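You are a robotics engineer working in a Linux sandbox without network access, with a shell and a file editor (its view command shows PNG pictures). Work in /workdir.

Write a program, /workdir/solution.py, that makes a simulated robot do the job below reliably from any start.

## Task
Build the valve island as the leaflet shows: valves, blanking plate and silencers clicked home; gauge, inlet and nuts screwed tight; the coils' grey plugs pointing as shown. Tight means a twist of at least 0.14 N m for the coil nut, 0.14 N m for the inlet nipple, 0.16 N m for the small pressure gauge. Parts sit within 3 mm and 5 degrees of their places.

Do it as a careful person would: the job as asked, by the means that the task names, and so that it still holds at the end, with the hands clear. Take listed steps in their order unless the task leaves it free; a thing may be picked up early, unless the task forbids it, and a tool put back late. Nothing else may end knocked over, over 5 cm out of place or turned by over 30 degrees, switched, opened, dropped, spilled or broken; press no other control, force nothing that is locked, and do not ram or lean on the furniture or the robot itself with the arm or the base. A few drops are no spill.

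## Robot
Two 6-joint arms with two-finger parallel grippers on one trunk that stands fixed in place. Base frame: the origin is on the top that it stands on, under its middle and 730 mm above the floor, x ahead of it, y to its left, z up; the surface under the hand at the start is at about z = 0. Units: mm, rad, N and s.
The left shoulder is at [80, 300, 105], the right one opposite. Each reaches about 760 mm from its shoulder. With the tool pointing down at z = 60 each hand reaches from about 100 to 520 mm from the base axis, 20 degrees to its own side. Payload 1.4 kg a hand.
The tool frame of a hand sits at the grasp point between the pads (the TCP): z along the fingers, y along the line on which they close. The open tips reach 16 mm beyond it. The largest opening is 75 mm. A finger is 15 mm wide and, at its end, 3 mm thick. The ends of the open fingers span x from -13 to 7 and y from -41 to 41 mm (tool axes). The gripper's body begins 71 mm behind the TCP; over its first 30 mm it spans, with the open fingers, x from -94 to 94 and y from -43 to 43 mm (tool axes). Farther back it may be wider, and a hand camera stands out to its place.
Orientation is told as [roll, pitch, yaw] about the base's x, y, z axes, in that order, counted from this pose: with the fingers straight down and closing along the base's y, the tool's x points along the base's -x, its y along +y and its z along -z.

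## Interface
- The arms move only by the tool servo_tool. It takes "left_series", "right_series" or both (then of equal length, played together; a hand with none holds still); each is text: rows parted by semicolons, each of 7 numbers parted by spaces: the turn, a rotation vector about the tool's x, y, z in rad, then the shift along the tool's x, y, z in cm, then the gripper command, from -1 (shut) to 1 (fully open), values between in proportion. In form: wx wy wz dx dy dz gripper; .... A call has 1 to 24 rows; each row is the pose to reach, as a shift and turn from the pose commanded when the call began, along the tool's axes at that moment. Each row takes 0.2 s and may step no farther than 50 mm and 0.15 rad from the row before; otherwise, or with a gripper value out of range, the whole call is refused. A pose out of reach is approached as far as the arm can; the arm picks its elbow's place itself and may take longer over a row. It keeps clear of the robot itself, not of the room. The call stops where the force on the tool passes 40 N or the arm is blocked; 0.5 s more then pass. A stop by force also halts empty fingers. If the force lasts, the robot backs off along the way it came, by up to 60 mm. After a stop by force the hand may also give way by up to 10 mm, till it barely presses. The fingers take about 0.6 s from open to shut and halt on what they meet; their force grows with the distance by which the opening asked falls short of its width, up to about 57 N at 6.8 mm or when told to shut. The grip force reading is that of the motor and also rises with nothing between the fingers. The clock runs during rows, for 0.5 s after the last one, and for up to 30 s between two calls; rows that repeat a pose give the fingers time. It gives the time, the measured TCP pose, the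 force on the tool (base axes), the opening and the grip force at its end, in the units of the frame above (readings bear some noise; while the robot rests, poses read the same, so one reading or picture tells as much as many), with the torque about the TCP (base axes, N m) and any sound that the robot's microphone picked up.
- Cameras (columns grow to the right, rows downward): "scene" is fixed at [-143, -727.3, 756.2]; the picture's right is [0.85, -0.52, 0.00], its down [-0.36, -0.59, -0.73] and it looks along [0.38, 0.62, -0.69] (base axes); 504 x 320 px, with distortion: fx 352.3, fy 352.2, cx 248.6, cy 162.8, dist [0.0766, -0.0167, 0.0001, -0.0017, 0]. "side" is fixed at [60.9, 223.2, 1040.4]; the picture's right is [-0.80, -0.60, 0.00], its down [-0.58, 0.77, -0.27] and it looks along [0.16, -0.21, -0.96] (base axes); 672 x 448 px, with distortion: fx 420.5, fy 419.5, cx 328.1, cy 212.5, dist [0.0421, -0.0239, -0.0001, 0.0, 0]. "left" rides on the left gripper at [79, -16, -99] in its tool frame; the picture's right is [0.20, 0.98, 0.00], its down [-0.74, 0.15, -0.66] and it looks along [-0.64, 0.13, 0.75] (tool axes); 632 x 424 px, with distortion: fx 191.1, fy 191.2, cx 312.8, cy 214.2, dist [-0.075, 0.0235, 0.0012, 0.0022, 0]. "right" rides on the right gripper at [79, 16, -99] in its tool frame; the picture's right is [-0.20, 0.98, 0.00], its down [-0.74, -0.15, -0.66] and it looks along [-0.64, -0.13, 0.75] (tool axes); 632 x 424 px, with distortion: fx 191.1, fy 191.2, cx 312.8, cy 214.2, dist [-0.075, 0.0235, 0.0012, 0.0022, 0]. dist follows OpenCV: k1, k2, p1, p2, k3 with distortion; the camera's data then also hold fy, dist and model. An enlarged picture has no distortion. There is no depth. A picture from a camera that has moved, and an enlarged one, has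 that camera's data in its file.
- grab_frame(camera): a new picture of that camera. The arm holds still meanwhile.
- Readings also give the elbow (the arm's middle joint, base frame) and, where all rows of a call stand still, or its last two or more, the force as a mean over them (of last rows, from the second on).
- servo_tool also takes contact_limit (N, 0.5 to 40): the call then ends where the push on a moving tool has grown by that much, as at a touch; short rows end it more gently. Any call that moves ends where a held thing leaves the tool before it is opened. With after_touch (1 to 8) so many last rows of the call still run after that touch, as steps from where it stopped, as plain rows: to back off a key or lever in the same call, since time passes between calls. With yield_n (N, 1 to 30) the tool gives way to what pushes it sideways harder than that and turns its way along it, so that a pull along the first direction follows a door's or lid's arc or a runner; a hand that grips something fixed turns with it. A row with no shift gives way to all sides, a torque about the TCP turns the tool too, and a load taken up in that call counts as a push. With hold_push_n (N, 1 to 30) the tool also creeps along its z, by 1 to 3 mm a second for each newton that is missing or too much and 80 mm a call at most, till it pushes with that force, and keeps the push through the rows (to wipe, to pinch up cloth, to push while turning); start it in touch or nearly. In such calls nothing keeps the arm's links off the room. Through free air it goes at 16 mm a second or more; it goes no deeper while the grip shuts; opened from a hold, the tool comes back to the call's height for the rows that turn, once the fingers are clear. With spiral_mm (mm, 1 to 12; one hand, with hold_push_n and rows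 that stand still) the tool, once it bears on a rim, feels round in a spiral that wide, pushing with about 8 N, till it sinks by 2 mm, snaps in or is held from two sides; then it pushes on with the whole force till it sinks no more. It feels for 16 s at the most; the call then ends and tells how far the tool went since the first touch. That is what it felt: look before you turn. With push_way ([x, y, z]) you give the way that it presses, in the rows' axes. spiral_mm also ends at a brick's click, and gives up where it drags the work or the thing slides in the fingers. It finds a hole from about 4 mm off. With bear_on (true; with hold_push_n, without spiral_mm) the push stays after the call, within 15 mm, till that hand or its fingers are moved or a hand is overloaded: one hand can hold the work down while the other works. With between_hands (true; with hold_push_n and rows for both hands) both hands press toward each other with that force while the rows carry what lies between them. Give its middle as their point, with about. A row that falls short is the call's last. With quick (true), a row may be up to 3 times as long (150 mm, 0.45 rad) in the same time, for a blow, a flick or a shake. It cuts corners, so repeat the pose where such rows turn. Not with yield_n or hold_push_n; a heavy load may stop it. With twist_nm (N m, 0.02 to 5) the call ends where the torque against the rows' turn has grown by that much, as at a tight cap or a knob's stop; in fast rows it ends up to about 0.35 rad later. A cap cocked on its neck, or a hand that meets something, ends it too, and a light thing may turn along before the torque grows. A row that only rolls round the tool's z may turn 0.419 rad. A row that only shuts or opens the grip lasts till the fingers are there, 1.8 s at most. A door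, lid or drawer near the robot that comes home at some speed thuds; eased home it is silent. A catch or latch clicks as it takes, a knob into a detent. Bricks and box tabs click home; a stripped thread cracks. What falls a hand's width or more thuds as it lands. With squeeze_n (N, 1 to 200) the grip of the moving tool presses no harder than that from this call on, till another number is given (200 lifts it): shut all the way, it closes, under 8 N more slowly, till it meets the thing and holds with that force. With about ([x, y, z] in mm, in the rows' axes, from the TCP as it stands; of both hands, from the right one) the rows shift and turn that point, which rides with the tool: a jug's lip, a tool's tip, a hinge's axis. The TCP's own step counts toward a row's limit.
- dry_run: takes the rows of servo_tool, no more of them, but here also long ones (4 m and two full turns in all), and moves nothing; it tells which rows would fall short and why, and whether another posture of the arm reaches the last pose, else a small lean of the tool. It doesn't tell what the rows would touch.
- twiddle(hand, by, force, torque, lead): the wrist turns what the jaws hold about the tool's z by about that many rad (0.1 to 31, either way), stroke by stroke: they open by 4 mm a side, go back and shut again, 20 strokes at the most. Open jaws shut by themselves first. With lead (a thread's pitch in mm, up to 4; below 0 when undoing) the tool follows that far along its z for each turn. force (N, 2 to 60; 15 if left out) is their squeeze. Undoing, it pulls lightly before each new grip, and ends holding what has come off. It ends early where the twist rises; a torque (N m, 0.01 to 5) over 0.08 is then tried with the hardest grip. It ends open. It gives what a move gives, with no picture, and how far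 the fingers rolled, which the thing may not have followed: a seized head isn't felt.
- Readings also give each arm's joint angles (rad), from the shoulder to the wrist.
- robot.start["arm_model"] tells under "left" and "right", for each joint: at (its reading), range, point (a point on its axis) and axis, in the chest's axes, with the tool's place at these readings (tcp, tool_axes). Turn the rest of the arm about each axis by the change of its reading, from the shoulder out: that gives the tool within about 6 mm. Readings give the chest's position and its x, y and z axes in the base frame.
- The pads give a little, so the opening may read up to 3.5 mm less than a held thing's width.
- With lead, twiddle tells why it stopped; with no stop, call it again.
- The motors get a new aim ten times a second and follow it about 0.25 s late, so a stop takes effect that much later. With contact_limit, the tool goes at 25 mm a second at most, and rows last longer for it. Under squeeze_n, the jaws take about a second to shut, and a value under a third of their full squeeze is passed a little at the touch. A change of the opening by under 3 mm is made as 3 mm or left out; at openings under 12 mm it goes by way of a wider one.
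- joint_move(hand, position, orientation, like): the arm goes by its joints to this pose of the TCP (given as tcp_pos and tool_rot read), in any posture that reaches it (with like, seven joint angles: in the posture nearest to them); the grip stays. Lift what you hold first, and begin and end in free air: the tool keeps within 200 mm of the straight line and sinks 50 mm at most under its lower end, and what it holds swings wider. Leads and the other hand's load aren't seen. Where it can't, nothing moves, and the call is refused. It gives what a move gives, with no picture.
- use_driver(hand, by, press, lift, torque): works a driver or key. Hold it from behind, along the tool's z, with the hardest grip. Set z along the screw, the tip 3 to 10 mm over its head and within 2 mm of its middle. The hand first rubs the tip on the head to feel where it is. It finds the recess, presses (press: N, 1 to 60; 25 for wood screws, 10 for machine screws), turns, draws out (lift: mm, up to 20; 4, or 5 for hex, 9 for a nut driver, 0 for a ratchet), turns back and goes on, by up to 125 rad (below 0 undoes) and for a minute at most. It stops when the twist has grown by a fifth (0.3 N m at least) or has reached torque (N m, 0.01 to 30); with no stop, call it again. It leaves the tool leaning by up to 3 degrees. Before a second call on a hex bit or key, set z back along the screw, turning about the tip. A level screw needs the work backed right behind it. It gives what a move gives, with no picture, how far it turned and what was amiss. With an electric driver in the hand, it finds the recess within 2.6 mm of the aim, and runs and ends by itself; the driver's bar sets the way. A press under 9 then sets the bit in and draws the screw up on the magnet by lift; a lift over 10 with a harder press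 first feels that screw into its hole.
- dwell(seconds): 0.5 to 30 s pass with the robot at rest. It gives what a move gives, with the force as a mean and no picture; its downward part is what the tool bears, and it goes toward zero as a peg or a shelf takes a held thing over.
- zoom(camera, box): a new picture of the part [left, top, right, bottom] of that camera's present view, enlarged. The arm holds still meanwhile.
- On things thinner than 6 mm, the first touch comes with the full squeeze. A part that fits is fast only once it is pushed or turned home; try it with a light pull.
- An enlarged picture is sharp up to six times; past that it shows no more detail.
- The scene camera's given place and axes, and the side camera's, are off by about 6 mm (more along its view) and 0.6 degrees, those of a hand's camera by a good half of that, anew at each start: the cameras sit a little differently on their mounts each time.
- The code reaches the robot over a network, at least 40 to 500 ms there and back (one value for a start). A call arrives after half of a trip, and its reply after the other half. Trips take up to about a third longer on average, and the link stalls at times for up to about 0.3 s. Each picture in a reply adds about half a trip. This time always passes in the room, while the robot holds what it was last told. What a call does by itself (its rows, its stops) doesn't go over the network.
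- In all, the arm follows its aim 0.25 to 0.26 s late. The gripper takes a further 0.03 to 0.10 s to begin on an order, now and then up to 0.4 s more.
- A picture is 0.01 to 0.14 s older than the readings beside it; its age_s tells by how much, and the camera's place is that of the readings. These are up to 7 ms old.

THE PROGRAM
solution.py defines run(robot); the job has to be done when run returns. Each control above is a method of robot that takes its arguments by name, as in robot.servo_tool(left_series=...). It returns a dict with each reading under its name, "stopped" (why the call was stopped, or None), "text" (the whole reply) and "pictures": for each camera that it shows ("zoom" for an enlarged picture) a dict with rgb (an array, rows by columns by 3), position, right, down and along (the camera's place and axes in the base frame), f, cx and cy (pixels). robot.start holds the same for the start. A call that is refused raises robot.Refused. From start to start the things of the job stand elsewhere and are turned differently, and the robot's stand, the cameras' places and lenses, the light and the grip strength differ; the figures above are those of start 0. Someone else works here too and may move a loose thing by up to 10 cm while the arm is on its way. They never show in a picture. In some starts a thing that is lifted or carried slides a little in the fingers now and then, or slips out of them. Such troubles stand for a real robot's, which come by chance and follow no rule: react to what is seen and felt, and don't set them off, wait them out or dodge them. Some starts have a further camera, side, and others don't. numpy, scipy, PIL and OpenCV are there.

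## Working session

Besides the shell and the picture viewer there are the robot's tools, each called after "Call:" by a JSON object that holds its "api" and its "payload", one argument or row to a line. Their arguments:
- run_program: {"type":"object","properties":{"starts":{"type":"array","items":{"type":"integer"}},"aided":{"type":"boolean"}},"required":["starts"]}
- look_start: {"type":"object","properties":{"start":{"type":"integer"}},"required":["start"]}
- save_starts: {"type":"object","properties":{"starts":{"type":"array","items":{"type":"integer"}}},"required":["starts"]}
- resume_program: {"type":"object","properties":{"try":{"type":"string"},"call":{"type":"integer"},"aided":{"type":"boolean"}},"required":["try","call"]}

Start 0 reads:
time_s: 0.0
left_tcp_pos: [397.4, 296.5, 124.9]
left_tool_rot: [-0.005, 0.015, 0.002]
left_contact_force: [-0.3, 0.5, -0.2]
left_moment: [0.0, 0.03, -0.04]
left_finger_gap: 75.0
left_grip_force: 0.0
left_joint angles: [0.007, 0.445, 0.0, 1.281, 1.431, 1.566, 0.009]
left_elbow: [194.0, 298.9, 343.0]
right_tcp_pos: [398.6, -295.9, 127.0]
right_tool_rot: [0.006, 0.019, 0.002]
right_contact_force: [0.7, -0.2, 1.0]
right_moment: [0.01, -0.03, 0.01]
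right_finger_gap: 75.0
right_grip_force: 0.0
right_joint angles: [0.009, 0.456, 0.0, 1.26, 1.445, 1.566, 0.007]
right_elbow: [196.0, -299.0, 341.9]
chest position: [0.1, -0.0, 104.9]
chest axes: [[1.0, 0.0, 0.0], [0.0, 1.0, 0.0], [0.0, 0.0, 1.0]]
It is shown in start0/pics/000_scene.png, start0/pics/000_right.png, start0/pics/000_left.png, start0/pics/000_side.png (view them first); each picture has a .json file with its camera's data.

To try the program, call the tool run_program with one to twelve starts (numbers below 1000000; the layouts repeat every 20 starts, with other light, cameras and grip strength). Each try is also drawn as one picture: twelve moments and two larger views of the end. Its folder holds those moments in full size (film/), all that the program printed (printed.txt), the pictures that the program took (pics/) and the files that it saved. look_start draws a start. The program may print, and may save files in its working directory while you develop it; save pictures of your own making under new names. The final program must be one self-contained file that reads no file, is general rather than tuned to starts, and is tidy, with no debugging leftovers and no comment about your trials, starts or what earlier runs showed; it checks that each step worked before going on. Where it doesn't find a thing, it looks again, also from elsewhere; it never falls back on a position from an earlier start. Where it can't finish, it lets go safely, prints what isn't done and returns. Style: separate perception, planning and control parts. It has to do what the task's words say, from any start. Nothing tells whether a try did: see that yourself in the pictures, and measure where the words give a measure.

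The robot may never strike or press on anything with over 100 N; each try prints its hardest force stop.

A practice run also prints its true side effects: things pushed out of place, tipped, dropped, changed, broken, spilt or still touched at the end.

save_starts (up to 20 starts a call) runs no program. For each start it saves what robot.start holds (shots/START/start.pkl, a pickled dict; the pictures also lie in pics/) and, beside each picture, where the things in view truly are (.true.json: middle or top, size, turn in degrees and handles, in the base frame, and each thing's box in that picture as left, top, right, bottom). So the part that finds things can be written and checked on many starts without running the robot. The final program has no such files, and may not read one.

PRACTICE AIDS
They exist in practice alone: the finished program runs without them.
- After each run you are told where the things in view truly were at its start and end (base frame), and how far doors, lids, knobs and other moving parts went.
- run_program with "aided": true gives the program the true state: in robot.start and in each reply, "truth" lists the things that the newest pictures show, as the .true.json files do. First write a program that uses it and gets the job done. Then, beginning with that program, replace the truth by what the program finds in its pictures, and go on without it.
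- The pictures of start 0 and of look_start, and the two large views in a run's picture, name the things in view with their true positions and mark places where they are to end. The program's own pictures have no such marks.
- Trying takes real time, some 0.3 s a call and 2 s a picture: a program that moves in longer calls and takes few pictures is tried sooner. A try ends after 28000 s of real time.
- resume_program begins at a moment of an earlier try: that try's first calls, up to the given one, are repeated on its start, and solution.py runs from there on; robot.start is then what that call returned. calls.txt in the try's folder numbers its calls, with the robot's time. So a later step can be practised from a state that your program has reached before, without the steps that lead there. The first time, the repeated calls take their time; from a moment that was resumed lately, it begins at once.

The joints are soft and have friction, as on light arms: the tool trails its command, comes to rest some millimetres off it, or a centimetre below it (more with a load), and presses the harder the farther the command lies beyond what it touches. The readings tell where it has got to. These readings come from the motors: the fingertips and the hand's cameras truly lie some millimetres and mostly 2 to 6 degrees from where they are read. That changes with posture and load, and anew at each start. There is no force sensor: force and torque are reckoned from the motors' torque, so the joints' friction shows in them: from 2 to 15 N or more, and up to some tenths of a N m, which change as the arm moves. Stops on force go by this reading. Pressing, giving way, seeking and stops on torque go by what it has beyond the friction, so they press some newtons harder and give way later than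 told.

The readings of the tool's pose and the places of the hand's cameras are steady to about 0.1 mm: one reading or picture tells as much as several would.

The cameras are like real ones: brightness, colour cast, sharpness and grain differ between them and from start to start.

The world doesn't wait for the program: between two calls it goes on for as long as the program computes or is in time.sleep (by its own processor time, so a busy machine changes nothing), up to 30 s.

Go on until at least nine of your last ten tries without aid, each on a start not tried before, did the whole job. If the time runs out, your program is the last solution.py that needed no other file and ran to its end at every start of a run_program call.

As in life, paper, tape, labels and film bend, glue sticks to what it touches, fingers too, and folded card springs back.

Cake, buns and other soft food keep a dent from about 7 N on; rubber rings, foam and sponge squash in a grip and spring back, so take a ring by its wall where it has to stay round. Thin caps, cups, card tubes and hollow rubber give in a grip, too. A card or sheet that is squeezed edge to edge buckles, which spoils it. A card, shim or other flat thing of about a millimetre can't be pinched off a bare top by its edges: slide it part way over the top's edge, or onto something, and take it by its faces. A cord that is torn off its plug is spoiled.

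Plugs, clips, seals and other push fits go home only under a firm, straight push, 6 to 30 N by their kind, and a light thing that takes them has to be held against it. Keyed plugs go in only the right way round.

```bash
cd /workdir; ls -laR . | head -50; cat start0/pics/*.json; nproc; free -g; python3 -c "import sys, numpy, scipy, cv2; print(sys.version, numpy.__version__, scipy.__version__, cv2.__version__)"; pip list 2>/dev/null
```

```text
.:
total 16
drwxr-xr-x  4 agent agent 4096 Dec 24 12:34 .
drwxr-xr-x 22 root  root  4096 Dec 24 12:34 ..
drwxr-xr-x  2 agent agent 4096 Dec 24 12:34 pics
drwxr-xr-x  3 agent agent 4096 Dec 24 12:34 start0

./pics:
total 8
drwxr-xr-x 2 agent agent 4096 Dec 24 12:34 .
drwxr-xr-x 4 agent agent 4096 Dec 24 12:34 ..

./start0:
total 12
drwxr-xr-x 3 agent agent 4096 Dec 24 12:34 .
drwxr-xr-x 4 agent agent 4096 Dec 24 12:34 ..
drwxr-xr-x 2 agent agent 4096 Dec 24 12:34 pics

./start0/pics:
total 1364
drwxr-xr-x 2 agent agent   4096 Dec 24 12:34 .
drwxr-xr-x 3 agent agent   4096 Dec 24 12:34 ..
-rw-r--r-- 1 agent agent    272 Jan  1  1970 000_left.json
-rw-r--r-- 1 agent agent 318287 Jan  1  1970 000_left.png
-rw-r--r-- 1 agent agent    274 Jan  1  1970 000_right.json
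-rw-r--r-- 1 agent agent 325657 Jan  1  1970 000_right.png
-rw-r--r-- 1 agent agent    273 Jan  1  1970 000_scene.json
-rw-r--r-- 1 agent agent 245285 Jan  1  1970 000_scene.png
-rw-r--r-- 1 agent agent    271 Jan  1  1970 000_side.json
-rw-r--r-- 1 agent agent 478828 Jan  1  1970 000_side.png
{"position": [319.4, 280.3, 227.3], "right": [-0.2041, 0.9789, -0.0019], "down": [0.7478, 0.1572, 0.645], "along": [0.6317, 0.1303, -0.7641], "f": 191.1, "cx": 312.8, "cy": 214.2, "fy": 191.2, "dist": [-0.075, 0.0235, 0.0012, 0.0022, 0], "model": "radial", "age_s": 0.036}{"position": [322.5, -280.6, 227.4], "right": [0.2009, 0.9796, 0.0018], "down": [0.7503, -0.1551, 0.6427], "along": [0.6298, -0.1278, -0.7661], "f": 191.1, "cx": 312.8, "cy": 214.2, "fy": 191.2, "dist": [-0.075, 0.0235, 0.0012, 0.0022, 0], "model": "radial", "age_s": 0.045}{"position": [-143.0, -727.3, 756.2], "right": [0.8543, -0.5199, 0.0], "down": [-0.357, -0.5866, -0.727], "along": [0.3779, 0.621, -0.6867], "f": 352.3, "cx": 248.6, "cy": 162.8, "fy": 352.2, "dist": [0.0766, -0.0167, 0.0001, -0.0017, 0], "model": "radial", "age_s": 0.068}{"position": [60.9, 223.2, 1040.4], "right": [-0.7973, -0.6036, 0.0], "down": [-0.5814, 0.7678, -0.2692], "along": [0.1625, -0.2146, -0.9631], "f": 420.5, "cx": 328.1, "cy": 212.5, "fy": 419.5, "dist": [0.0421, -0.0239, -0.0001, 0.0, 0], "model": "radial", "age_s": 0.05}2
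               total        used        free      shared  buff/cache   available
Mem:               3           0           3           0           0           3
Swap:              0           0           0
3.13.15 (main, Aug  5 2026, 12:25:43) [GCC 15.3.0] 2.3.5 1.16.1 4.12.0
```

View /workdir/start0/pics/000_scene.png

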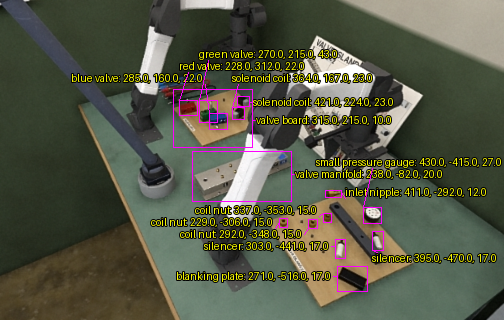

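View /workdir/start0/pics/000_side.png

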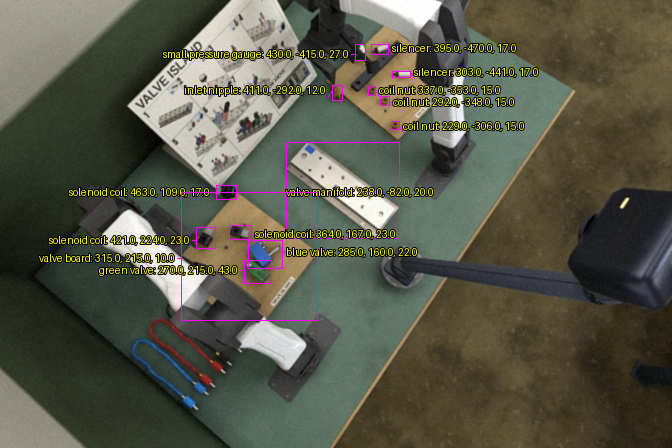

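View /workdir/start0/pics/000_left.png

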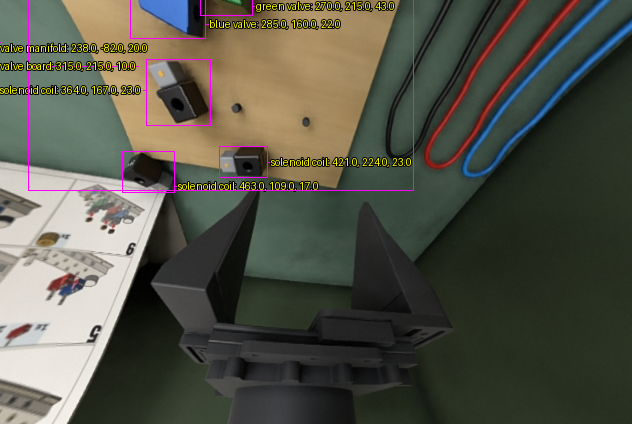

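View /workdir/start0/pics/000_right.png

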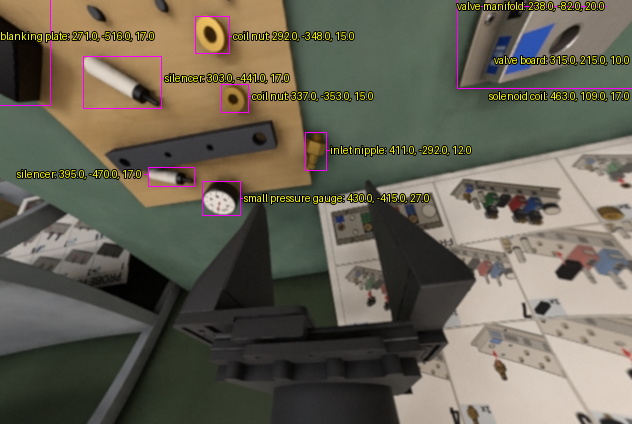

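Call:
{"api": "save_starts", "payload": {
  "starts": [0,1,2,3,4,5,6,7,8,9,10,11,12,13,14,15,16,17,18,19]
}}

```text
shots/0: start.pkl, pics/000_scene.true.json, pics/000_right.true.json, pics/000_left.true.json, pics/000_side.true.json
shots/1: start.pkl, pics/000_scene.true.json, pics/000_right.true.json, pics/000_left.true.json, pics/000_side.true.json
shots/2: start.pkl, pics/000_scene.true.json, pics/000_right.true.json, pics/000_left.true.json, pics/000_side.true.json
shots/3: start.pkl, pics/000_scene.true.json, pics/000_right.true.json, pics/000_left.true.json, pics/000_side.true.json
shots/4: start.pkl, pics/000_scene.true.json, pics/000_right.true.json, pics/000_left.true.json, pics/000_side.true.json
shots/5: start.pkl, pics/000_scene.true.json, pics/000_right.true.json, pics/000_left.true.json, pics/000_side.true.json
shots/6: start.pkl, pics/000_scene.true.json, pics/000_right.true.json, pics/000_left.true.json, pics/000_side.true.json
shots/7: start.pkl, pics/000_scene.true.json, pics/000_right.true.json, pics/000_left.true.json, pics/000_side.true.json
shots/8: start.pkl, pics/000_scene.true.json, pics/000_right.true.json, pics/000_left.true.json, pics/000_side.true.json
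shots/9: start.pkl, pics/000_scene.true.json, pics/000_right.true.json, pics/000_left.true.json, pics/000_side.true.json
shots/10: start.pkl, pics/000_scene.true.json, pics/000_right.true.json, pics/000_left.true.json, pics/000_side.true.json
shots/11: start.pkl, pics/000_scene.true.json, pics/000_right.true.json, pics/000_left.true.json, pics/000_side.true.json
shots/12: start.pkl, pics/000_scene.true.json, pics/000_right.true.json, pics/000_left.true.json, pics/000_side.true.json
shots/13: start.pkl, pics/000_scene.true.json, pics/000_right.true.json, pics/000_left.true.json, pics/000_side.true.json
shots/14: start.pkl, pics/000_scene.true.json, pics/000_right.true.json, pics/000_left.true.json, pics/000_side.true.json
shots/15: start.pkl, pics/000_scene.true.json, pics/000_right.true.json, pics/000_left.true.json, pics/000_side.true.json
shots/16: start.pkl, pics/000_scene.true.json, pics/000_right.true.json, pics/000_left.true.json, pics/000_side.true.json
shots/17: start.pkl, pics/000_scene.true.json, pics/000_right.true.json, pics/000_left.true.json, pics/000_side.true.json
shots/18: start.pkl, pics/000_scene.true.json, pics/000_right.true.json, pics/000_left.true.json, pics/000_side.true.json
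shots/19: start.pkl, pics/000_scene.true.json, pics/000_right.true.json, pics/000_left.true.json, pics/000_side.true.json
```

```bash
cd /workdir; mkdir -p tools v; cat > tools/sheet.py <<'E'
import sys, cv2, numpy as np
def sheet(files, out, cols=3, scale=1.0, crop=None, labels=None):
    ims=[]
    for i,f in enumerate(files):
        im=cv2.imread(f) if isinstance(f,str) else f
        if im is None: im=np.zeros((50,50,3),np.uint8)
        if crop: im=im[crop[1]:crop[3],crop[0]:crop[2]]
        im=cv2.resize(im,None,fx=scale,fy=scale,interpolation=cv2.INTER_CUBIC if scale>1 else cv2.INTER_AREA)
        lab=labels[i] if labels else (f[-30:] if isinstance(f,str) else str(i))
        im=im.copy()
        cv2.putText(im,lab,(3,14),cv2.FONT_HERSHEY_SIMPLEX,0.45,(0,255,255),1)
        ims.append(im)
    h=max(i.shape[0] for i in ims); w=max(i.shape[1] for i in ims)
    rows=(len(ims)+cols-1)//cols
    S=np.zeros((rows*h,cols*w,3),np.uint8)
    for k,im in enumerate(ims):
        S[k//cols*h:k//cols*h+im.shape[0],k%cols*w:k%cols*w+im.shape[1]]=im
    cv2.imwrite(out,S)
if __name__=='__main__':
    sheet(sys.argv[4:],sys.argv[1],int(sys.argv[2]),float(sys.argv[3]))
E
python3 tools/sheet.py v/a.png 4 1 $(for i in $(seq 0 19); do echo shots/$i/pics/000_scene.png; done)
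python3 - <<'E'
import json,glob
for s in range(20):
    T={}
    for f in glob.glob(f'/workdir/shots/{s}/pics/*.true.json'):
        for t in json.load(open(f))['things']:
            T[(t['name'],tuple(t['centre']))]=t
    print('---',s,len(T))
    if s<4:
      for k in sorted(T):
        t=T[k]; print('  ',t['name'],t['centre'],t['size'],t['yaw'],t['tilt'],t['foot_top_z'], {a:b for a,b in t.items() if a not in('name','centre','size','yaw','tilt','foot_top_z','box')})
E
```

```text
--- 0 16
   blanking plate [271.0, -516.0, 17.0] [25.0, 58.0, 16.0] -153.0 0 [9.0, 25.0] {}
   blue valve [285.0, 160.0, 22.0] [25.0, 58.0, 67.0] -107.0 90 [9.0, 34.0] {}
   coil nut [229.0, -306.0, 15.0] [21.0, 21.0, 12.0] 176.0 0 [9.0, 21.0] {}
   coil nut [292.0, -348.0, 15.0] [21.0, 21.0, 12.0] 32.0 0 [9.0, 21.0] {}
   coil nut [337.0, -353.0, 15.0] [21.0, 21.0, 12.0] 33.0 0 [9.0, 21.0] {}
   green valve [270.0, 215.0, 43.0] [25.0, 58.0, 67.0] -90.0 0 [9.0, 76.0] {}
   inlet nipple [411.0, -292.0, 12.0] [23.0, 20.0, 42.0] 42.0 84 [-4.0, 28.0] {}
   red valve [228.0, 312.0, 22.0] [25.0, 58.0, 67.0] 82.0 90 [9.0, 34.0] {}
   silencer [303.0, -441.0, 17.0] [16.0, 16.0, 50.0] 134.0 91 [7.0, 27.0] {}
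   silencer [395.0, -470.0, 17.0] [16.0, 16.0, 50.0] 155.0 91 [7.0, 27.0] {}
   small pressure gauge [430.0, -415.0, 27.0] [40.0, 40.0, 35.0] 97.0 0 [9.0, 44.0] {}
   solenoid coil [364.0, 167.0, 23.0] [24.0, 44.0, 28.0] 113.0 0 [9.0, 37.0] {}
   solenoid coil [421.0, 224.0, 23.0] [24.0, 44.0, 28.0] -171.0 0 [9.0, 37.0] {}
   solenoid coil [463.0, 109.0, 17.0] [24.0, 44.0, 28.0] -57.0 24 [-6.0, 40.0] {}
   valve board [315.0, 215.0, 10.0] [250.0, 260.0, 19.0] -90.0 0 [0.0, 19.0] {}
   valve manifold [238.0, -82.0, 20.0] [292.0, 100.0, 40.0] -2.0 0 [0.0, 40.0] {}
--- 1 16
   blanking plate [388.0, -282.0, 17.0] [25.0, 58.0, 16.0] 42.0 0 [9.0, 25.0] {}
   blue valve [343.0, 119.0, 22.0] [25.0, 58.0, 67.0] -113.0 90 [9.0, 34.0] {}
   coil nut [248.0, -387.0, 15.0] [21.0, 21.0, 12.0] -170.0 0 [9.0, 21.0] {}
   coil nut [292.0, -363.0, 15.0] [21.0, 21.0, 12.0] 150.0 0 [9.0, 21.0] {}
   coil nut [492.0, -461.0, 15.0] [21.0, 21.0, 12.0] -103.0 0 [9.0, 21.0] {}
   green valve [320.0, 215.0, 43.0] [25.0, 58.0, 67.0] -90.0 0 [9.0, 76.0] {}
   inlet nipple [408.0, -520.0, 19.0] [23.0, 20.0, 42.0] -150.0 90 [9.0, 29.0] {}
   red valve [256.0, 329.0, 22.0] [25.0, 58.0, 67.0] -177.0 90 [9.0, 34.0] {}
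   silencer [455.0, -437.0, 17.0] [16.0, 16.0, 50.0] -121.0 91 [8.0, 25.0] {}
   silencer [480.0, -299.0, 17.0] [16.0, 16.0, 50.0] -85.0 91 [8.0, 25.0] {}
   small pressure gauge [478.0, -383.0, 27.0] [40.0, 40.0, 35.0] 43.0 0 [9.0, 44.0] {}
   solenoid coil [397.0, 311.0, 23.0] [24.0, 44.0, 28.0] -124.0 0 [9.0, 37.0] {}
   solenoid coil [441.0, 134.0, 23.0] [24.0, 44.0, 28.0] 107.0 0 [9.0, 37.0] {}
   solenoid coil [503.0, 363.0, 12.0] [24.0, 44.0, 28.0] 4.0 90 [0.0, 24.0] {}
   valve board [365.0, 215.0, 10.0] [250.0, 260.0, 19.0] -90.0 0 [0.0, 19.0] {}
   valve manifold [344.0, -73.0, 20.0] [292.0, 100.0, 40.0] 175.0 0 [0.0, 40.0] {}
--- 2 16
   blanking plate [249.0, -471.0, 17.0] [25.0, 58.0, 16.0] 85.0 0 [9.0, 25.0] {}
   blue valve [276.0, 187.0, 43.0] [25.0, 58.0, 67.0] -93.0 0 [9.0, 76.0] {}
   coil nut [237.0, -242.0, 15.0] [21.0, 21.0, 12.0] 162.0 0 [9.0, 21.0] {}
   coil nut [261.0, -279.0, 15.0] [21.0, 21.0, 12.0] -179.0 0 [9.0, 21.0] {}
   coil nut [318.0, -306.0, 15.0] [21.0, 21.0, 12.0] 37.0 0 [9.0, 21.0] {}
   green valve [298.0, 250.0, 22.0] [25.0, 58.0, 67.0] -11.0 90 [9.0, 34.0] {}
   inlet nipple [381.0, -476.0, 19.0] [23.0, 20.0, 42.0] -155.0 90 [9.0, 29.0] {}
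   red valve [202.0, 362.0, 22.0] [25.0, 58.0, 67.0] 108.0 90 [9.0, 34.0] {}
   silencer [341.0, -411.0, 17.0] [16.0, 16.0, 50.0] -115.0 91 [8.0, 25.0] {}
   silencer [400.0, -384.0, 17.0] [16.0, 16.0, 50.0] -90.0 91 [8.0, 25.0] {}
   small pressure gauge [317.0, -353.0, 27.0] [40.0, 40.0, 35.0] 88.0 0 [9.0, 44.0] {}
   solenoid coil [355.0, 152.0, 23.0] [24.0, 44.0, 28.0] 124.0 0 [9.0, 37.0] {}
   solenoid coil [418.0, 183.0, 23.0] [24.0, 44.0, 28.0] -7.0 0 [9.0, 37.0] {}
   solenoid coil [453.0, 286.0, 23.0] [24.0, 44.0, 28.0] -77.0 0 [9.0, 37.0] {}
   valve board [325.0, 254.0, 10.0] [250.0, 260.0, 19.0] -93.0 0 [0.0, 19.0] {}
   valve manifold [242.0, -84.0, 20.0] [292.0, 100.0, 40.0] -13.0 0 [0.0, 40.0] {}
--- 3 16
   blanking plate [365.0, -315.0, 17.0] [25.0, 58.0, 16.0] 63.0 0 [9.0, 25.0] {}
   blue valve [326.0, 199.0, 22.0] [25.0, 58.0, 67.0] -97.0 90 [9.0, 34.0] {}
   coil nut [288.0, -248.0, 15.0] [21.0, 21.0, 12.0] 123.0 0 [9.0, 21.0] {}
   coil nut [344.0, -224.0, 15.0] [21.0, 21.0, 12.0] -78.0 0 [9.0, 21.0] {}
   coil nut [376.0, -410.0, 15.0] [21.0, 21.0, 12.0] -75.0 0 [9.0, 21.0] {}
   green valve [318.0, 260.0, 22.0] [25.0, 58.0, 67.0] 112.0 90 [9.0, 34.0] {}
   inlet nipple [466.0, -285.0, 19.0] [23.0, 20.0, 42.0] 127.0 90 [9.0, 29.0] {}
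   red valve [281.0, 389.0, 22.0] [25.0, 58.0, 67.0] -117.0 90 [9.0, 34.0] {}
   silencer [390.0, -216.0, 17.0] [16.0, 16.0, 50.0] 89.0 91 [8.0, 25.0] {}
   silencer [451.0, -237.0, 17.0] [16.0, 16.0, 50.0] 80.0 91 [8.0, 25.0] {}
   small pressure gauge [467.0, -390.0, 27.0] [40.0, 40.0, 35.0] -11.0 0 [9.0, 44.0] {}
   solenoid coil [361.0, 437.0, 23.0] [24.0, 44.0, 28.0] -118.0 0 [9.0, 37.0] {}
   solenoid coil [423.0, 392.0, 23.0] [24.0, 44.0, 28.0] -49.0 0 [9.0, 37.0] {}
   solenoid coil [491.0, 401.0, 23.0] [24.0, 44.0, 28.0] -43.0 0 [9.0, 37.0] {}
   valve board [365.0, 315.0, 10.0] [250.0, 260.0, 19.0] -89.0 0 [0.0, 19.0] {}
   valve manifold [311.0, -5.0, 20.0] [292.0, 100.0, 40.0] -102.0 0 [0.0, 40.0] {}
--- 4 16
--- 5 16
--- 6 16
--- 7 16
--- 8 16
--- 9 16
--- 10 16
--- 11 16
--- 12 16
--- 13 16
--- 14 16
--- 15 16
--- 16 16
--- 17 16
--- 18 16
--- 19 16
```

View /workdir/v/a.png

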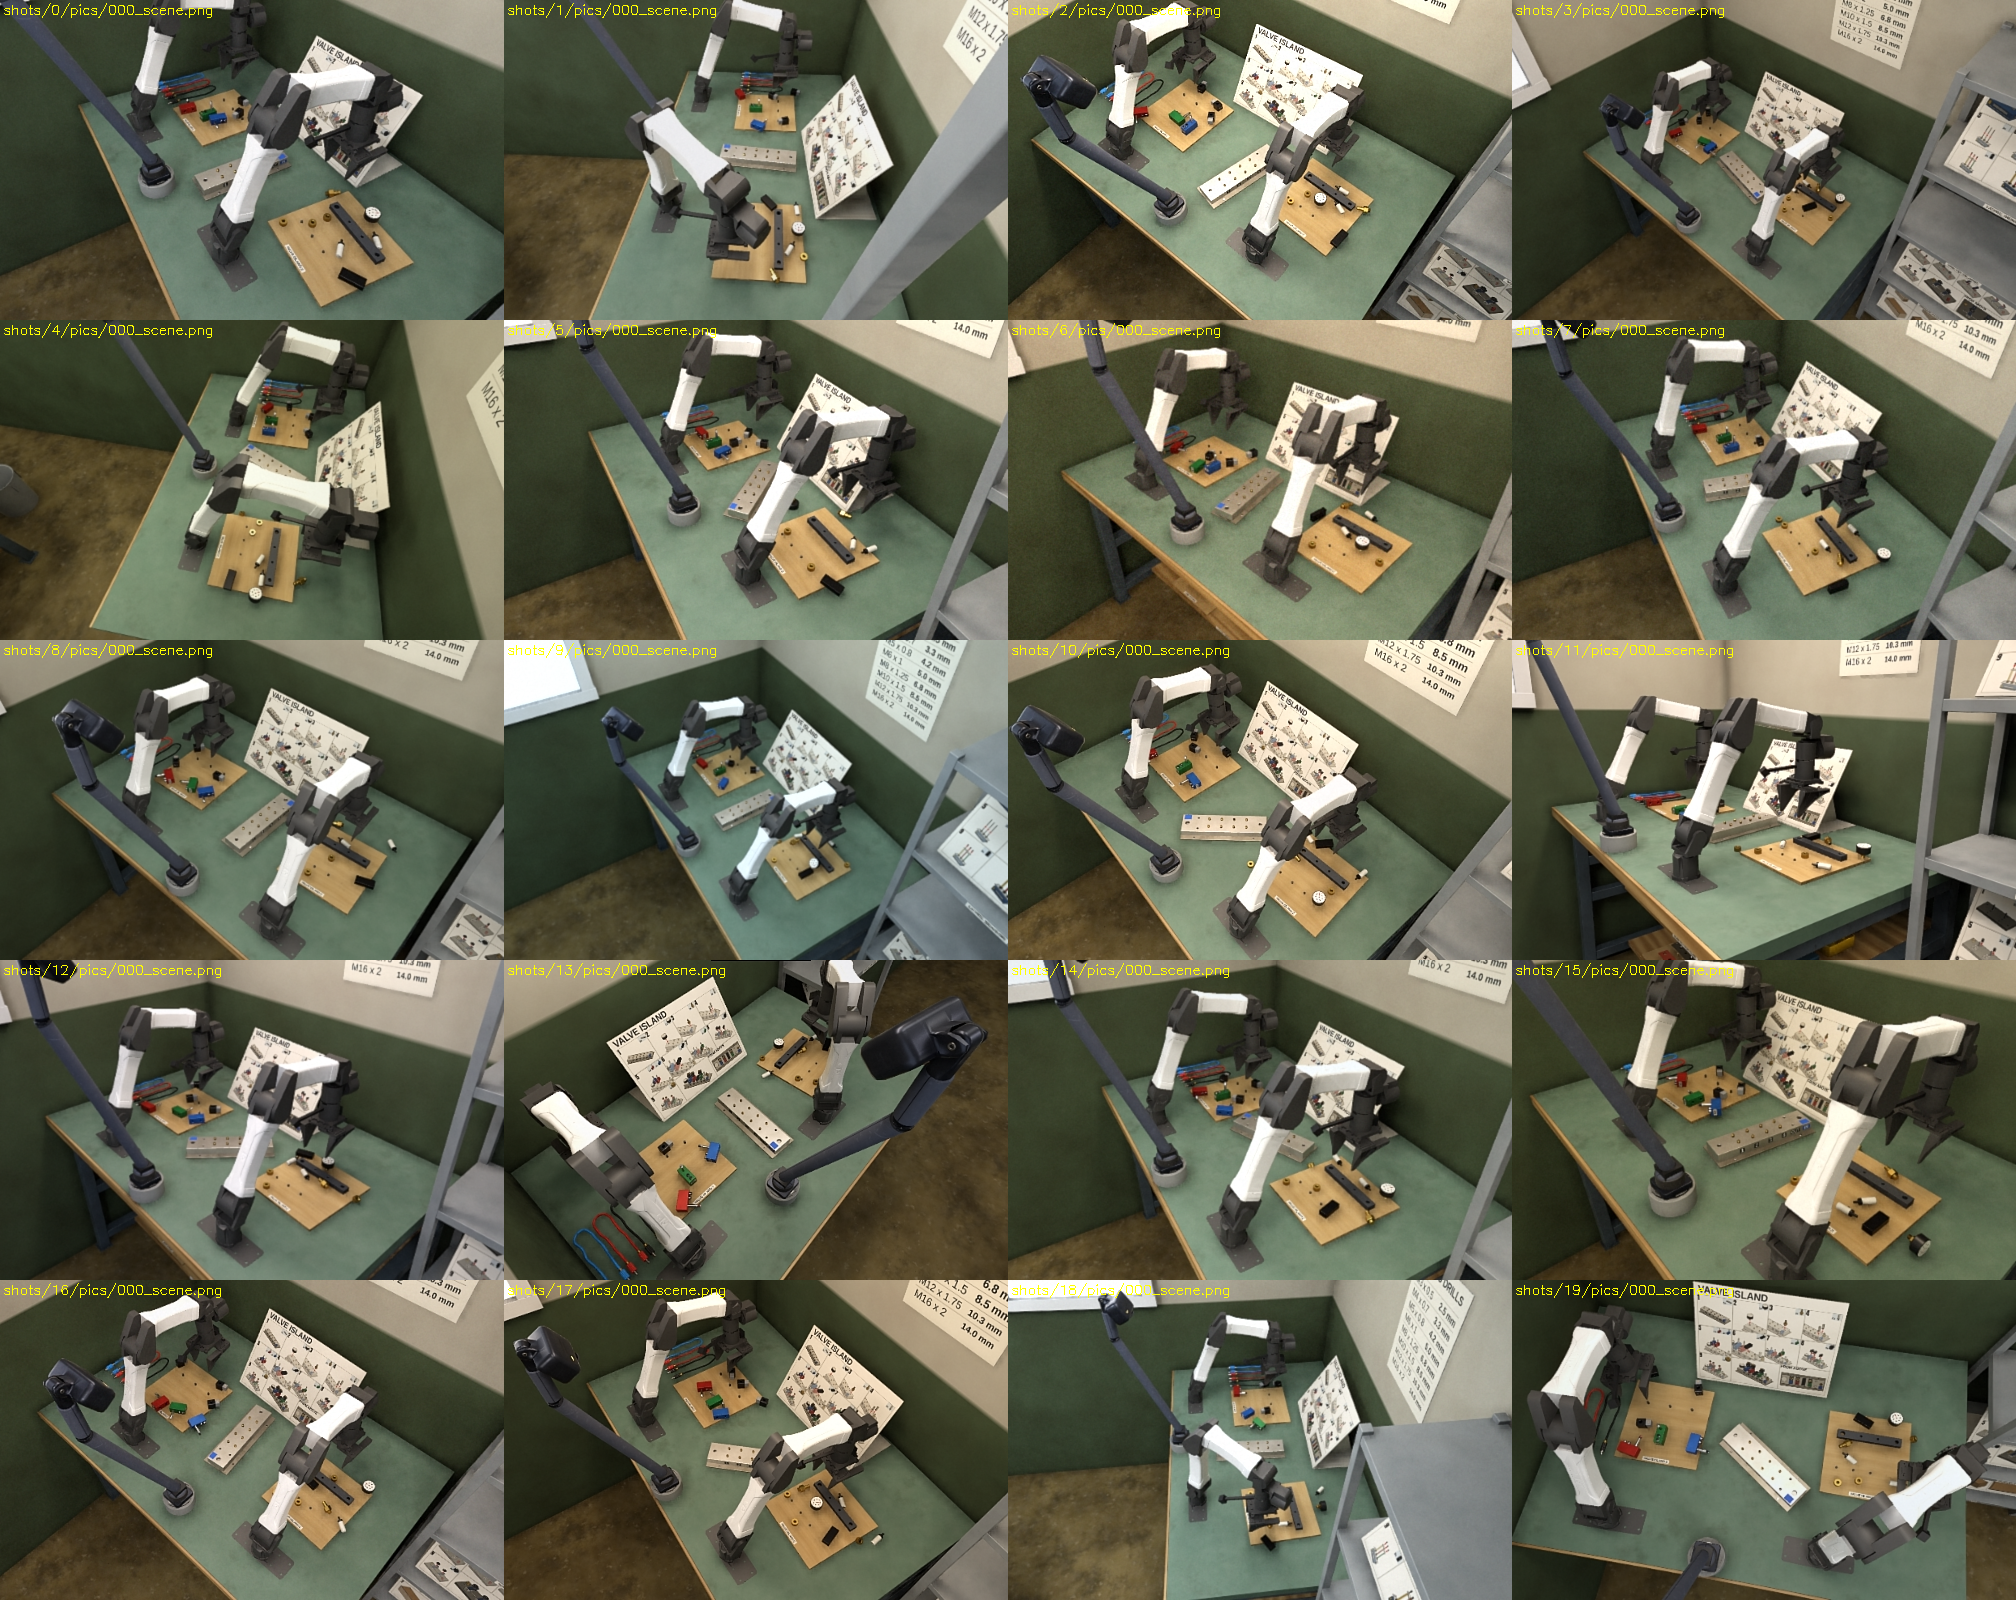

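```bash
cd /workdir; cat > tools/truth.py <<'E'
import json,glob
def truth(s):
    T={}
    for f in glob.glob(f'/workdir/shots/{s}/pics/*.true.json'):
        for t in json.load(open(f))['things']:
            T[(t['name'],tuple(t['centre']))]=t
    return [T[k] for k in sorted(T)]
E
python3 - <<'E'
import sys; sys.path.insert(0,'tools')
from truth import truth
import os,pickle
names=['valve manifold','valve board','red valve','green valve','blue valve','solenoid coil','coil nut','blanking plate','silencer','inlet nipple','small pressure gauge']
for n in names:
    print(n)
    line=[]
    for s in range(20):
        for t in truth(s):
            if t['name']==n: line.append(f"{s}:({t['centre'][0]:.0f},{t['centre'][1]:.0f},{t['centre'][2]:.0f}) y{t['yaw']:.0f} t{t['tilt']}")
    print('  '+'; '.join(line))
for s in range(20):
    d=pickle.load(open(f'shots/{s}/start.pkl','rb'))
    print(s,[(c,p['rgb'].shape[:2],p['f']) for c,p in d['pictures'].items()],d['pictures']['scene']['position'], d['left_tcp_pos'],d['right_tcp_pos'])
E
```

```text
valve manifold
  0:(238,-82,20) y-2 t0; 1:(344,-73,20) y175 t0; 2:(242,-84,20) y-13 t0; 3:(311,-5,20) y-102 t0; 4:(261,55,20) y152 t0; 5:(246,-3,20) y-141 t0; 6:(259,-1,20) y-170 t0; 7:(284,45,20) y-13 t0; 8:(334,-33,20) y-3 t0; 9:(303,49,20) y1 t0; 10:(232,6,20) y139 t0; 11:(370,-76,20) y-173 t0; 12:(317,-1,20) y139 t0; 13:(224,-122,20) y175 t0; 14:(359,11,20) y113 t0; 15:(289,45,20) y-9 t0; 16:(307,20,20) y-174 t0; 17:(286,-60,20) y-42 t0; 18:(291,-67,20) y177 t0; 19:(285,-107,20) y-125 t0
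valve board
  0:(315,215,10) y-90 t0; 1:(365,215,10) y-90 t0; 2:(325,254,10) y-93 t0; 3:(365,315,10) y-89 t0; 5:(279,305,10) y-88 t0; 6:(315,265,10) y-90 t0; 8:(367,299,10) y-88 t0; 9:(356,314,10) y-88 t0; 10:(318,310,10) y-90 t0; 11:(365,265,10) y-90 t0; 12:(365,315,10) y-90 t0; 14:(365,315,10) y-90 t0; 15:(317,361,10) y-89 t0; 17:(350,269,10) y-90 t0; 18:(365,215,10) y-90 t0; 19:(365,215,10) y-90 t0
red valve
  0:(228,312,22) y82 t90; 1:(256,329,22) y-177 t90; 2:(202,362,22) y108 t90; 3:(281,389,22) y-117 t90; 4:(173,410,22) y139 t90; 5:(206,392,22) y-173 t90; 6:(277,388,22) y90 t86; 7:(260,438,22) y116 t90; 8:(259,383,22) y148 t90; 9:(282,407,22) y9 t90; 10:(205,434,22) y90 t74; 11:(267,390,22) y83 t90; 12:(267,410,22) y-14 t90; 13:(171,209,22) y-147 t90; 14:(252,369,22) y-138 t90; 15:(275,457,22) y153 t90; 16:(216,354,22) y87 t90; 17:(308,292,22) y-110 t90; 18:(281,314,22) y10 t90; 19:(277,293,22) y-18 t90
green valve
  0:(270,215,43) y-90 t0; 1:(320,215,43) y-90 t0; 2:(298,250,22) y-11 t90; 3:(318,260,22) y112 t90; 4:(220,315,43) y-90 t0; 5:(234,304,43) y-88 t0; 6:(235,261,22) y109 t90; 7:(320,315,43) y-90 t0; 8:(290,288,22) y128 t90; 9:(311,312,43) y-88 t0; 10:(273,310,43) y-90 t0; 11:(295,226,22) y101 t90; 12:(334,298,22) y-4 t90; 13:(235,162,43) y-93 t0; 14:(320,315,43) y-90 t0; 15:(252,335,22) y89 t90; 16:(228,263,22) y-143 t90; 17:(307,240,22) y86 t90; 18:(332,69,17) y-90 t99; 19:(320,215,43) y-90 t0
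blue valve
  0:(285,160,22) y-107 t90; 1:(343,119,22) y-113 t90; 2:(276,187,43) y-93 t0; 3:(326,199,22) y-97 t90; 4:(220,245,43) y-90 t0; 5:(242,218,22) y-79 t90; 6:(270,195,43) y-90 t0; 7:(320,245,43) y-90 t0; 8:(296,195,22) y-139 t90; 9:(276,246,22) y129 t90; 10:(247,237,22) y166 t90; 11:(285,143,23) y-90 t71; 12:(342,226,22) y27 t90; 13:(249,64,22) y-4 t90; 14:(294,232,22) y54 t90; 15:(263,246,22) y-114 t90; 16:(245,165,13) y-90 t109; 17:(307,176,22) y-95 t90; 18:(293,167,22) y132 t90; 19:(309,94,22) y-104 t90
solenoid coil
  0:(364,167,23) y113 t0; 0:(421,224,23) y-171 t0; 0:(463,109,17) y-57 t24; 1:(397,311,23) y-124 t0; 1:(441,134,23) y107 t0; 1:(503,363,12) y4 t90; 2:(355,152,23) y124 t0; 2:(418,183,23) y-7 t0; 2:(453,286,23) y-77 t0; 3:(361,437,23) y-118 t0; 3:(423,392,23) y-49 t0; 3:(491,401,23) y-43 t0; 4:(287,433,23) y14 t0; 4:(387,269,23) y37 t0; 4:(391,376,23) y80 t0; 5:(310,270,23) y-89 t0; 5:(378,303,23) y131 t0; 5:(392,214,23) y46 t0; 6:(321,268,23) y-71 t0; 6:(341,172,23) y-128 t0; 6:(434,161,23) y84 t0; 7:(369,482,16) y76 t111; 7:(438,242,23) y-5 t0; 7:(513,221,12) y-96 t90; 8:(348,414,23) y-45 t0; 8:(394,228,23) y-175 t0; 8:(464,408,23) y-125 t0; 9:(378,336,23) y41 t0; 9:(458,233,23) y-121 t0; 9:(501,419,16) y-95 t22; 10:(361,363,23) y-162 t0; 10:(404,426,23) y-50 t0; 10:(443,278,23) y3 t0; 11:(414,158,23) y-19 t0; 11:(457,316,23) y-13 t0; 11:(467,213,23) y2 t0; 12:(413,352,23) y-119 t0; 12:(425,216,23) y-135 t0; 12:(506,458,12) y-40 t90; 13:(316,252,23) y97 t0; 13:(357,139,23) y-179 t0; 13:(381,246,23) y-116 t0; 14:(359,263,23) y46 t0; 14:(388,436,23) y-60 t0; 14:(477,327,23) y-158 t0; 15:(330,286,23) y-171 t0; 15:(395,267,23) y134 t0; 15:(416,412,23) y146 t0; 16:(343,190,23) y-126 t0; 16:(408,431,23) y-103 t0; 16:(426,227,23) y-169 t0; 17:(438,305,23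) y147 t0; 17:(446,238,23) y-121 t0; 17:(462,129,16) y33 t5; 18:(386,160,23) y100 t0; 18:(405,363,15) y106 t76; 18:(470,360,16) y34 t22; 19:(347,273,23) y-171 t0; 19:(495,139,23) y-77 t0; 19:(526,305,12) y-55 t90
coil nut
  0:(229,-306,15) y176 t0; 0:(292,-348,15) y32 t0; 0:(337,-353,15) y33 t0; 1:(248,-387,15) y-170 t0; 1:(292,-363,15) y150 t0; 1:(492,-461,15) y-103 t0; 2:(237,-242,15) y162 t0; 2:(261,-279,15) y-179 t0; 2:(318,-306,15) y37 t0; 3:(288,-248,15) y123 t0; 3:(344,-224,15) y-78 t0; 3:(376,-410,15) y-75 t0; 4:(189,-173,11) y18 t37; 4:(239,-240,15) y-15 t0; 4:(256,-199,15) y-37 t0; 5:(161,-210,15) y-18 t0; 5:(215,-366,15) y-99 t0; 5:(232,-222,15) y-90 t0; 6:(206,-308,15) y112 t0; 6:(247,-207,6) y-162 t0; 6:(279,-480,15) y-116 t0; 7:(310,-189,15) y83 t0; 7:(310,-152,6) y71 t0; 7:(339,-320,15) y-94 t0; 8:(272,-272,15) y1 t0; 8:(326,-176,11) y149 t39; 8:(365,-297,15) y-112 t0; 9:(258,-241,15) y-82 t0; 9:(327,-173,11) y-27 t38; 9:(490,-407,15) y67 t0; 10:(211,-161,6) y-68 t0; 10:(252,-191,10) y-171 t90; 10:(339,-393,15) y-5 t0; 11:(262,-225,6) y30 t0; 11:(285,-292,15) y-143 t0; 11:(371,-392,15) y151 t0; 12:(263,-231,15) y-52 t0; 12:(316,-192,15) y-30 t0; 12:(414,-441,11) y-100 t41; 13:(161,-397,15) y-24 t0; 13:(221,-368,15) y-152 t0; 13:(384,-357,15) y82 t0; 14:(278,-203,15) y11 t0; 14:(339,-266,15) y151 t0; 14:(385,-174,11) y39 t42; 15:(235,-139,15) y-100 t0; 15:(452,-146,11) y151 t38; 16:(224,-212,15) y48 t0; 16:(247,-286,15) y-109 t0; 16:(395,-319,15) y-109 t0; 17:(274,-335,15) y174 t0; 17:(311,-244,15) y-14 t0; 17:(404,-488,11) y10 t39; 18:(268,-306,15) y-59 t0; 18:(269,-370,15) y13 t0; 18:(363,-301,15) y43 t0; 19:(268,-328,15) y45 t0; 19:(284,-387,15) y-170 t0; 19:(443,-538,11) y-40 t35
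blanking plate
  0:(271,-516,17) y-153 t0; 1:(388,-282,17) y42 t0; 2:(249,-471,17) y85 t0; 3:(365,-315,17) y63 t0; 4:(201,-406,17) y-4 t0; 5:(229,-439,15) y24 t13; 6:(331,-234,13) y-98 t90; 7:(331,-451,13) y-95 t90; 8:(356,-423,17) y-161 t0; 9:(329,-356,17) y-91 t0; 10:(443,-260,17) y-124 t0; 11:(490,-290,17) y-88 t0; 12:(465,-204,17) y21 t0; 13:(240,-581,17) y-158 t0; 14:(319,-350,17) y105 t0; 15:(270,-335,17) y-90 t0; 16:(331,-268,17) y173 t0; 17:(338,-431,17) y-71 t0; 18:(307,-527,16) y32 t15; 19:(474,-384,17) y-25 t0
silencer
  0:(303,-441,17) y134 t91; 0:(395,-470,17) y155 t91; 1:(455,-437,17) y-121 t91; 1:(480,-299,17) y-85 t91; 2:(341,-411,17) y-115 t91; 2:(400,-384,17) y-90 t91; 3:(390,-216,17) y89 t91; 3:(451,-237,17) y80 t91; 4:(279,-334,17) y152 t91; 4:(296,-382,17) y-175 t91; 5:(369,-349,17) y-135 t91; 5:(388,-390,17) y-1 t92; 6:(315,-352,17) y64 t91; 6:(443,-358,8) y-18 t91; 7:(377,-319,17) y5 t91; 7:(490,-306,17) y177 t91; 8:(445,-292,17) y174 t91; 8:(541,-418,8) y-20 t91; 9:(417,-195,17) y-116 t91; 9:(509,-293,8) y14 t91; 10:(422,-208,17) y172 t91; 10:(450,-414,17) y82 t91; 11:(352,-474,17) y-60 t91; 11:(379,-289,17) y-137 t91; 12:(384,-277,17) y63 t91; 12:(411,-201,17) y-179 t91; 13:(302,-576,17) y-175 t92; 13:(320,-315,10) y176 t97; 14:(465,-201,17) y161 t91; 14:(466,-324,17) y168 t91; 15:(253,-277,17) y11 t91; 15:(303,-283,17) y53 t91; 16:(279,-430,17) y-43 t92; 16:(359,-195,16) y25 t90; 17:(444,-356,17) y161 t91; 17:(458,-513,8) y-62 t91; 18:(382,-456,17) y94 t91; 18:(540,-317,8) y-48 t91; 19:(295,-500,17) y88 t91; 19:(349,-353,17) y-118 t91
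inlet nipple
  0:(411,-292,12) y42 t84; 1:(408,-520,19) y-150 t90; 2:(381,-476,19) y-155 t90; 3:(466,-285,19) y127 t90; 4:(410,-368,12) y141 t81; 5:(427,-238,10) y-151 t90; 6:(425,-276,19) y65 t90; 7:(386,-380,19) y151 t90; 8:(503,-232,10) y-157 t90; 9:(377,-211,19) y83 t90; 10:(338,-235,19) y-5 t90; 11:(499,-353,19) y-33 t90; 12:(392,-340,19) y165 t90; 13:(293,-488,19) y169 t90; 14:(390,-425,19) y158 t90; 15:(422,-266,19) y160 t90; 16:(292,-364,19) y158 t90; 17:(369,-255,19) y78 t90; 18:(325,-447,19) y173 t90; 19:(390,-338,19) y-145 t90
small pressure gauge
  0:(430,-415,27) y97 t0; 1:(478,-383,27) y43 t0; 2:(317,-353,27) y88 t0; 3:(467,-390,27) y-11 t0; 4:(285,-438,18) y166 t21; 5:(314,-122,18) y-112 t180; 6:(292,-414,27) y53 t0; 7:(504,-425,18) y41 t0; 8:(473,-191,27) y-6 t0; 9:(387,-342,24) y18 t47; 10:(286,-390,27) y174 t0; 11:(500,-483,27) y-29 t0; 12:(463,-298,27) y-5 t0; 13:(374,-444,27) y-56 t0; 14:(487,-384,27) y115 t0; 15:(288,-413,20) y-4 t90; 16:(432,-422,27) y-140 t0; 17:(362,-328,27) y94 t0; 18:(529,-396,20) y-87 t90; 19:(488,-474,27) y167 t0
0 [('scene', (320, 504), 352.3), ('right', (424, 632), 191.1), ('left', (424, 632), 191.1), ('side', (448, 672), 420.5)] [-143.  -727.3  756.2] [397.4, 296.5, 124.9] [398.6, -295.9, 127.0]
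1 [('scene', (320, 504), 286.5), ('right', (424, 632), 191.1), ('left', (424, 632), 191.1), ('side', (448, 672), 548.9)] [ 364.6 -826.7  819.1] [395.9, 296.0, 115.3] [245.0, -489.8, 119.6]
2 [('scene', (320, 504), 426.3), ('right', (424, 632), 191.1), ('left', (424, 632), 191.1), ('side', (448, 672), 622.9)] [-333.  -620.8 1223.7] [397.9, 296.1, 119.8] [399.0, -295.9, 127.1]
3 [('scene', (320, 504), 426.3), ('right', (424, 632), 191.1), ('left', (424, 632), 191.1), ('side', (448, 672), 503.7)] [-518.4 -839.1 1423. ] [398.0, 295.9, 115.8] [398.9, -295.9, 127.1]
4 [('scene', (320, 504), 271.2), ('right', (424, 632), 191.1), ('left', (424, 632), 191.1), ('side', (448, 672), 622.9)] [ 313.7 -640.5  877.2] [397.5, 296.2, 116.5] [395.5, -295.9, 122.4]
5 [('scene', (320, 504), 426.3), ('right', (424, 632), 191.1), ('left', (424, 632), 191.1), ('side', (448, 672), 479.4)] [-283.9 -970.2  897.1] [396.4, 296.5, 115.1] [397.5, -296.2, 120.2]
6 [('scene', (320, 504), 426.3), ('right', (424, 632), 191.1), ('left', (424, 632), 191.1), ('side', (448, 672), 622.9)] [-540.  -812.7  862.9] [397.8, 295.5, 114.9] [396.7, -296.2, 121.2]
7 [('scene', (320, 504), 426.3), ('right', (424, 632), 191.1), ('left', (424, 632), 191.1), ('side', (448, 672), 622.9)] [-167.1 -967.8 1000. ] [399.1, 295.4, 121.2] [397.4, -296.4, 120.6]
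8 [('scene', (320, 504), 426.3), ('right', (424, 632), 191.1), ('left', (424, 632), 191.1), ('side', (448, 672), 516.9)] [-402.4 -626.9 1143.2] [397.2, 295.5, 118.8] [396.0, -296.0, 124.4]
9 [('scene', (320, 504), 426.3), ('right', (424, 632), 191.1), ('left', (424, 632), 191.1), ('side', (448, 672), 564.6)] [ -314.8 -1016.   1425.3] [397.7, 296.0, 112.7] [398.7, -296.2, 119.8]
10 [('scene', (320, 504), 426.3), ('right', (424, 632), 191.1), ('left', (424, 632), 191.1), ('side', (448, 672), 622.9)] [-204.3 -684.6 1229.6] [395.6, 295.8, 115.2] [397.1, -296.0, 120.8]
11 [('scene', (320, 504), 426.3), ('right', (424, 632), 191.1), ('left', (424, 632), 191.1), ('side', (448, 672), 403.1)] [ -380.7 -1187.3   433. ] [397.7, 296.0, 115.4] [397.5, -295.5, 120.7]
12 [('scene', (320, 504), 426.3), ('right', (424, 632), 191.1), ('left', (424, 632), 191.1), ('side', (448, 672), 622.9)] [-427.3 -922.9  833.9] [394.4, 296.0, 115.6] [397.8, -296.8, 120.7]
13 [('scene', (320, 504), 319.8), ('right', (424, 632), 191.1), ('left', (424, 632), 191.1), ('side', (448, 672), 622.9)] [-163.2  325.4  925.9] [398.6, 296.6, 122.9] [214.1, -516.2, 121.8]
14 [('scene', (320, 504), 426.3), ('right', (424, 632), 191.1), ('left', (424, 632), 191.1), ('side', (448, 672), 490.5)] [-244.7 -978.4  852.6] [396.1, 295.9, 115.2] [397.1, -295.7, 120.9]
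15 [('scene', (320, 504), 398.8), ('right', (424, 632), 191.1), ('left', (424, 632), 191.1), ('side', (448, 672), 622.9)] [-260.1 -610.7  633.3] [397.1, 295.7, 112.2] [398.1, -295.4, 119.9]
16 [('scene', (320, 504), 426.3), ('right', (424, 632), 191.1), ('left', (424, 632), 191.1), ('side', (448, 672), 439.7)] [-301.6 -568.5 1257. ] [398.7, 295.8, 121.7] [395.2, -296.6, 122.2]
17 [('scene', (320, 504), 426.3), ('right', (424, 632), 191.1), ('left', (424, 632), 191.1), ('side', (448, 672), 465.2)] [-128.5 -731.  1238.6] [396.6, 295.9, 115.7] [398.1, -295.9, 120.8]
18 [('scene', (320, 504), 426.3), ('right', (424, 632), 191.1), ('left', (424, 632), 191.1), ('side', (448, 672), 622.9)] [  170.8 -1309.   1383.1] [394.4, 295.7, 115.2] [244.7, -492.2, 119.5]
19 [('scene', (320, 504), 381.1), ('right', (424, 632), 191.1), ('left', (424, 632), 191.1), ('side', (448, 672), 538.6)] [  -9.4 -155.  1111.5] [398.0, 295.6, 115.3] [212.7, -515.1, 120.0]
```

```bash
cd /workdir; cat > solution.py <<'E'
import numpy as np, cv2, time
def run(robot):
    def save(n,p): cv2.imwrite(n+'.png',cv2.cvtColor(p['rgb'],cv2.COLOR_RGB2BGR))
    t=time.time()
    r=robot.zoom(camera='scene',box=[178,0,342,120]); save('leaf',r['pictures']['zoom'])
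    print(r['text']); print({k:(v if k!='rgb' else v.shape) for k,v in r['pictures']['zoom'].items()}, r['pictures'].keys(), time.time()-t)
    for i,b in enumerate([[180,15,264,68],[256,25,340,78],[180,55,264,108],[256,65,340,118],[100,95,210,190],[200,135,305,235],[300,110,410,220]]):
        r=robot.zoom(camera='scene',box=b); save('z%d'%i,r['pictures']['zoom'])
        print({k:(v if k!='rgb' else v.shape) for k,v in r['pictures']['zoom'].items()}, r['time_s'], time.time()-t)
    r=robot.zoom(camera='left',box=[100,0,400,200]); save('zl',r['pictures']['zoom'])
    print({k:(v if k!='rgb' else v.shape) for k,v in r['pictures']['zoom'].items()}, r['time_s'], time.time()-t)
    print(dir(robot))
E
```

```text
(no output)
```

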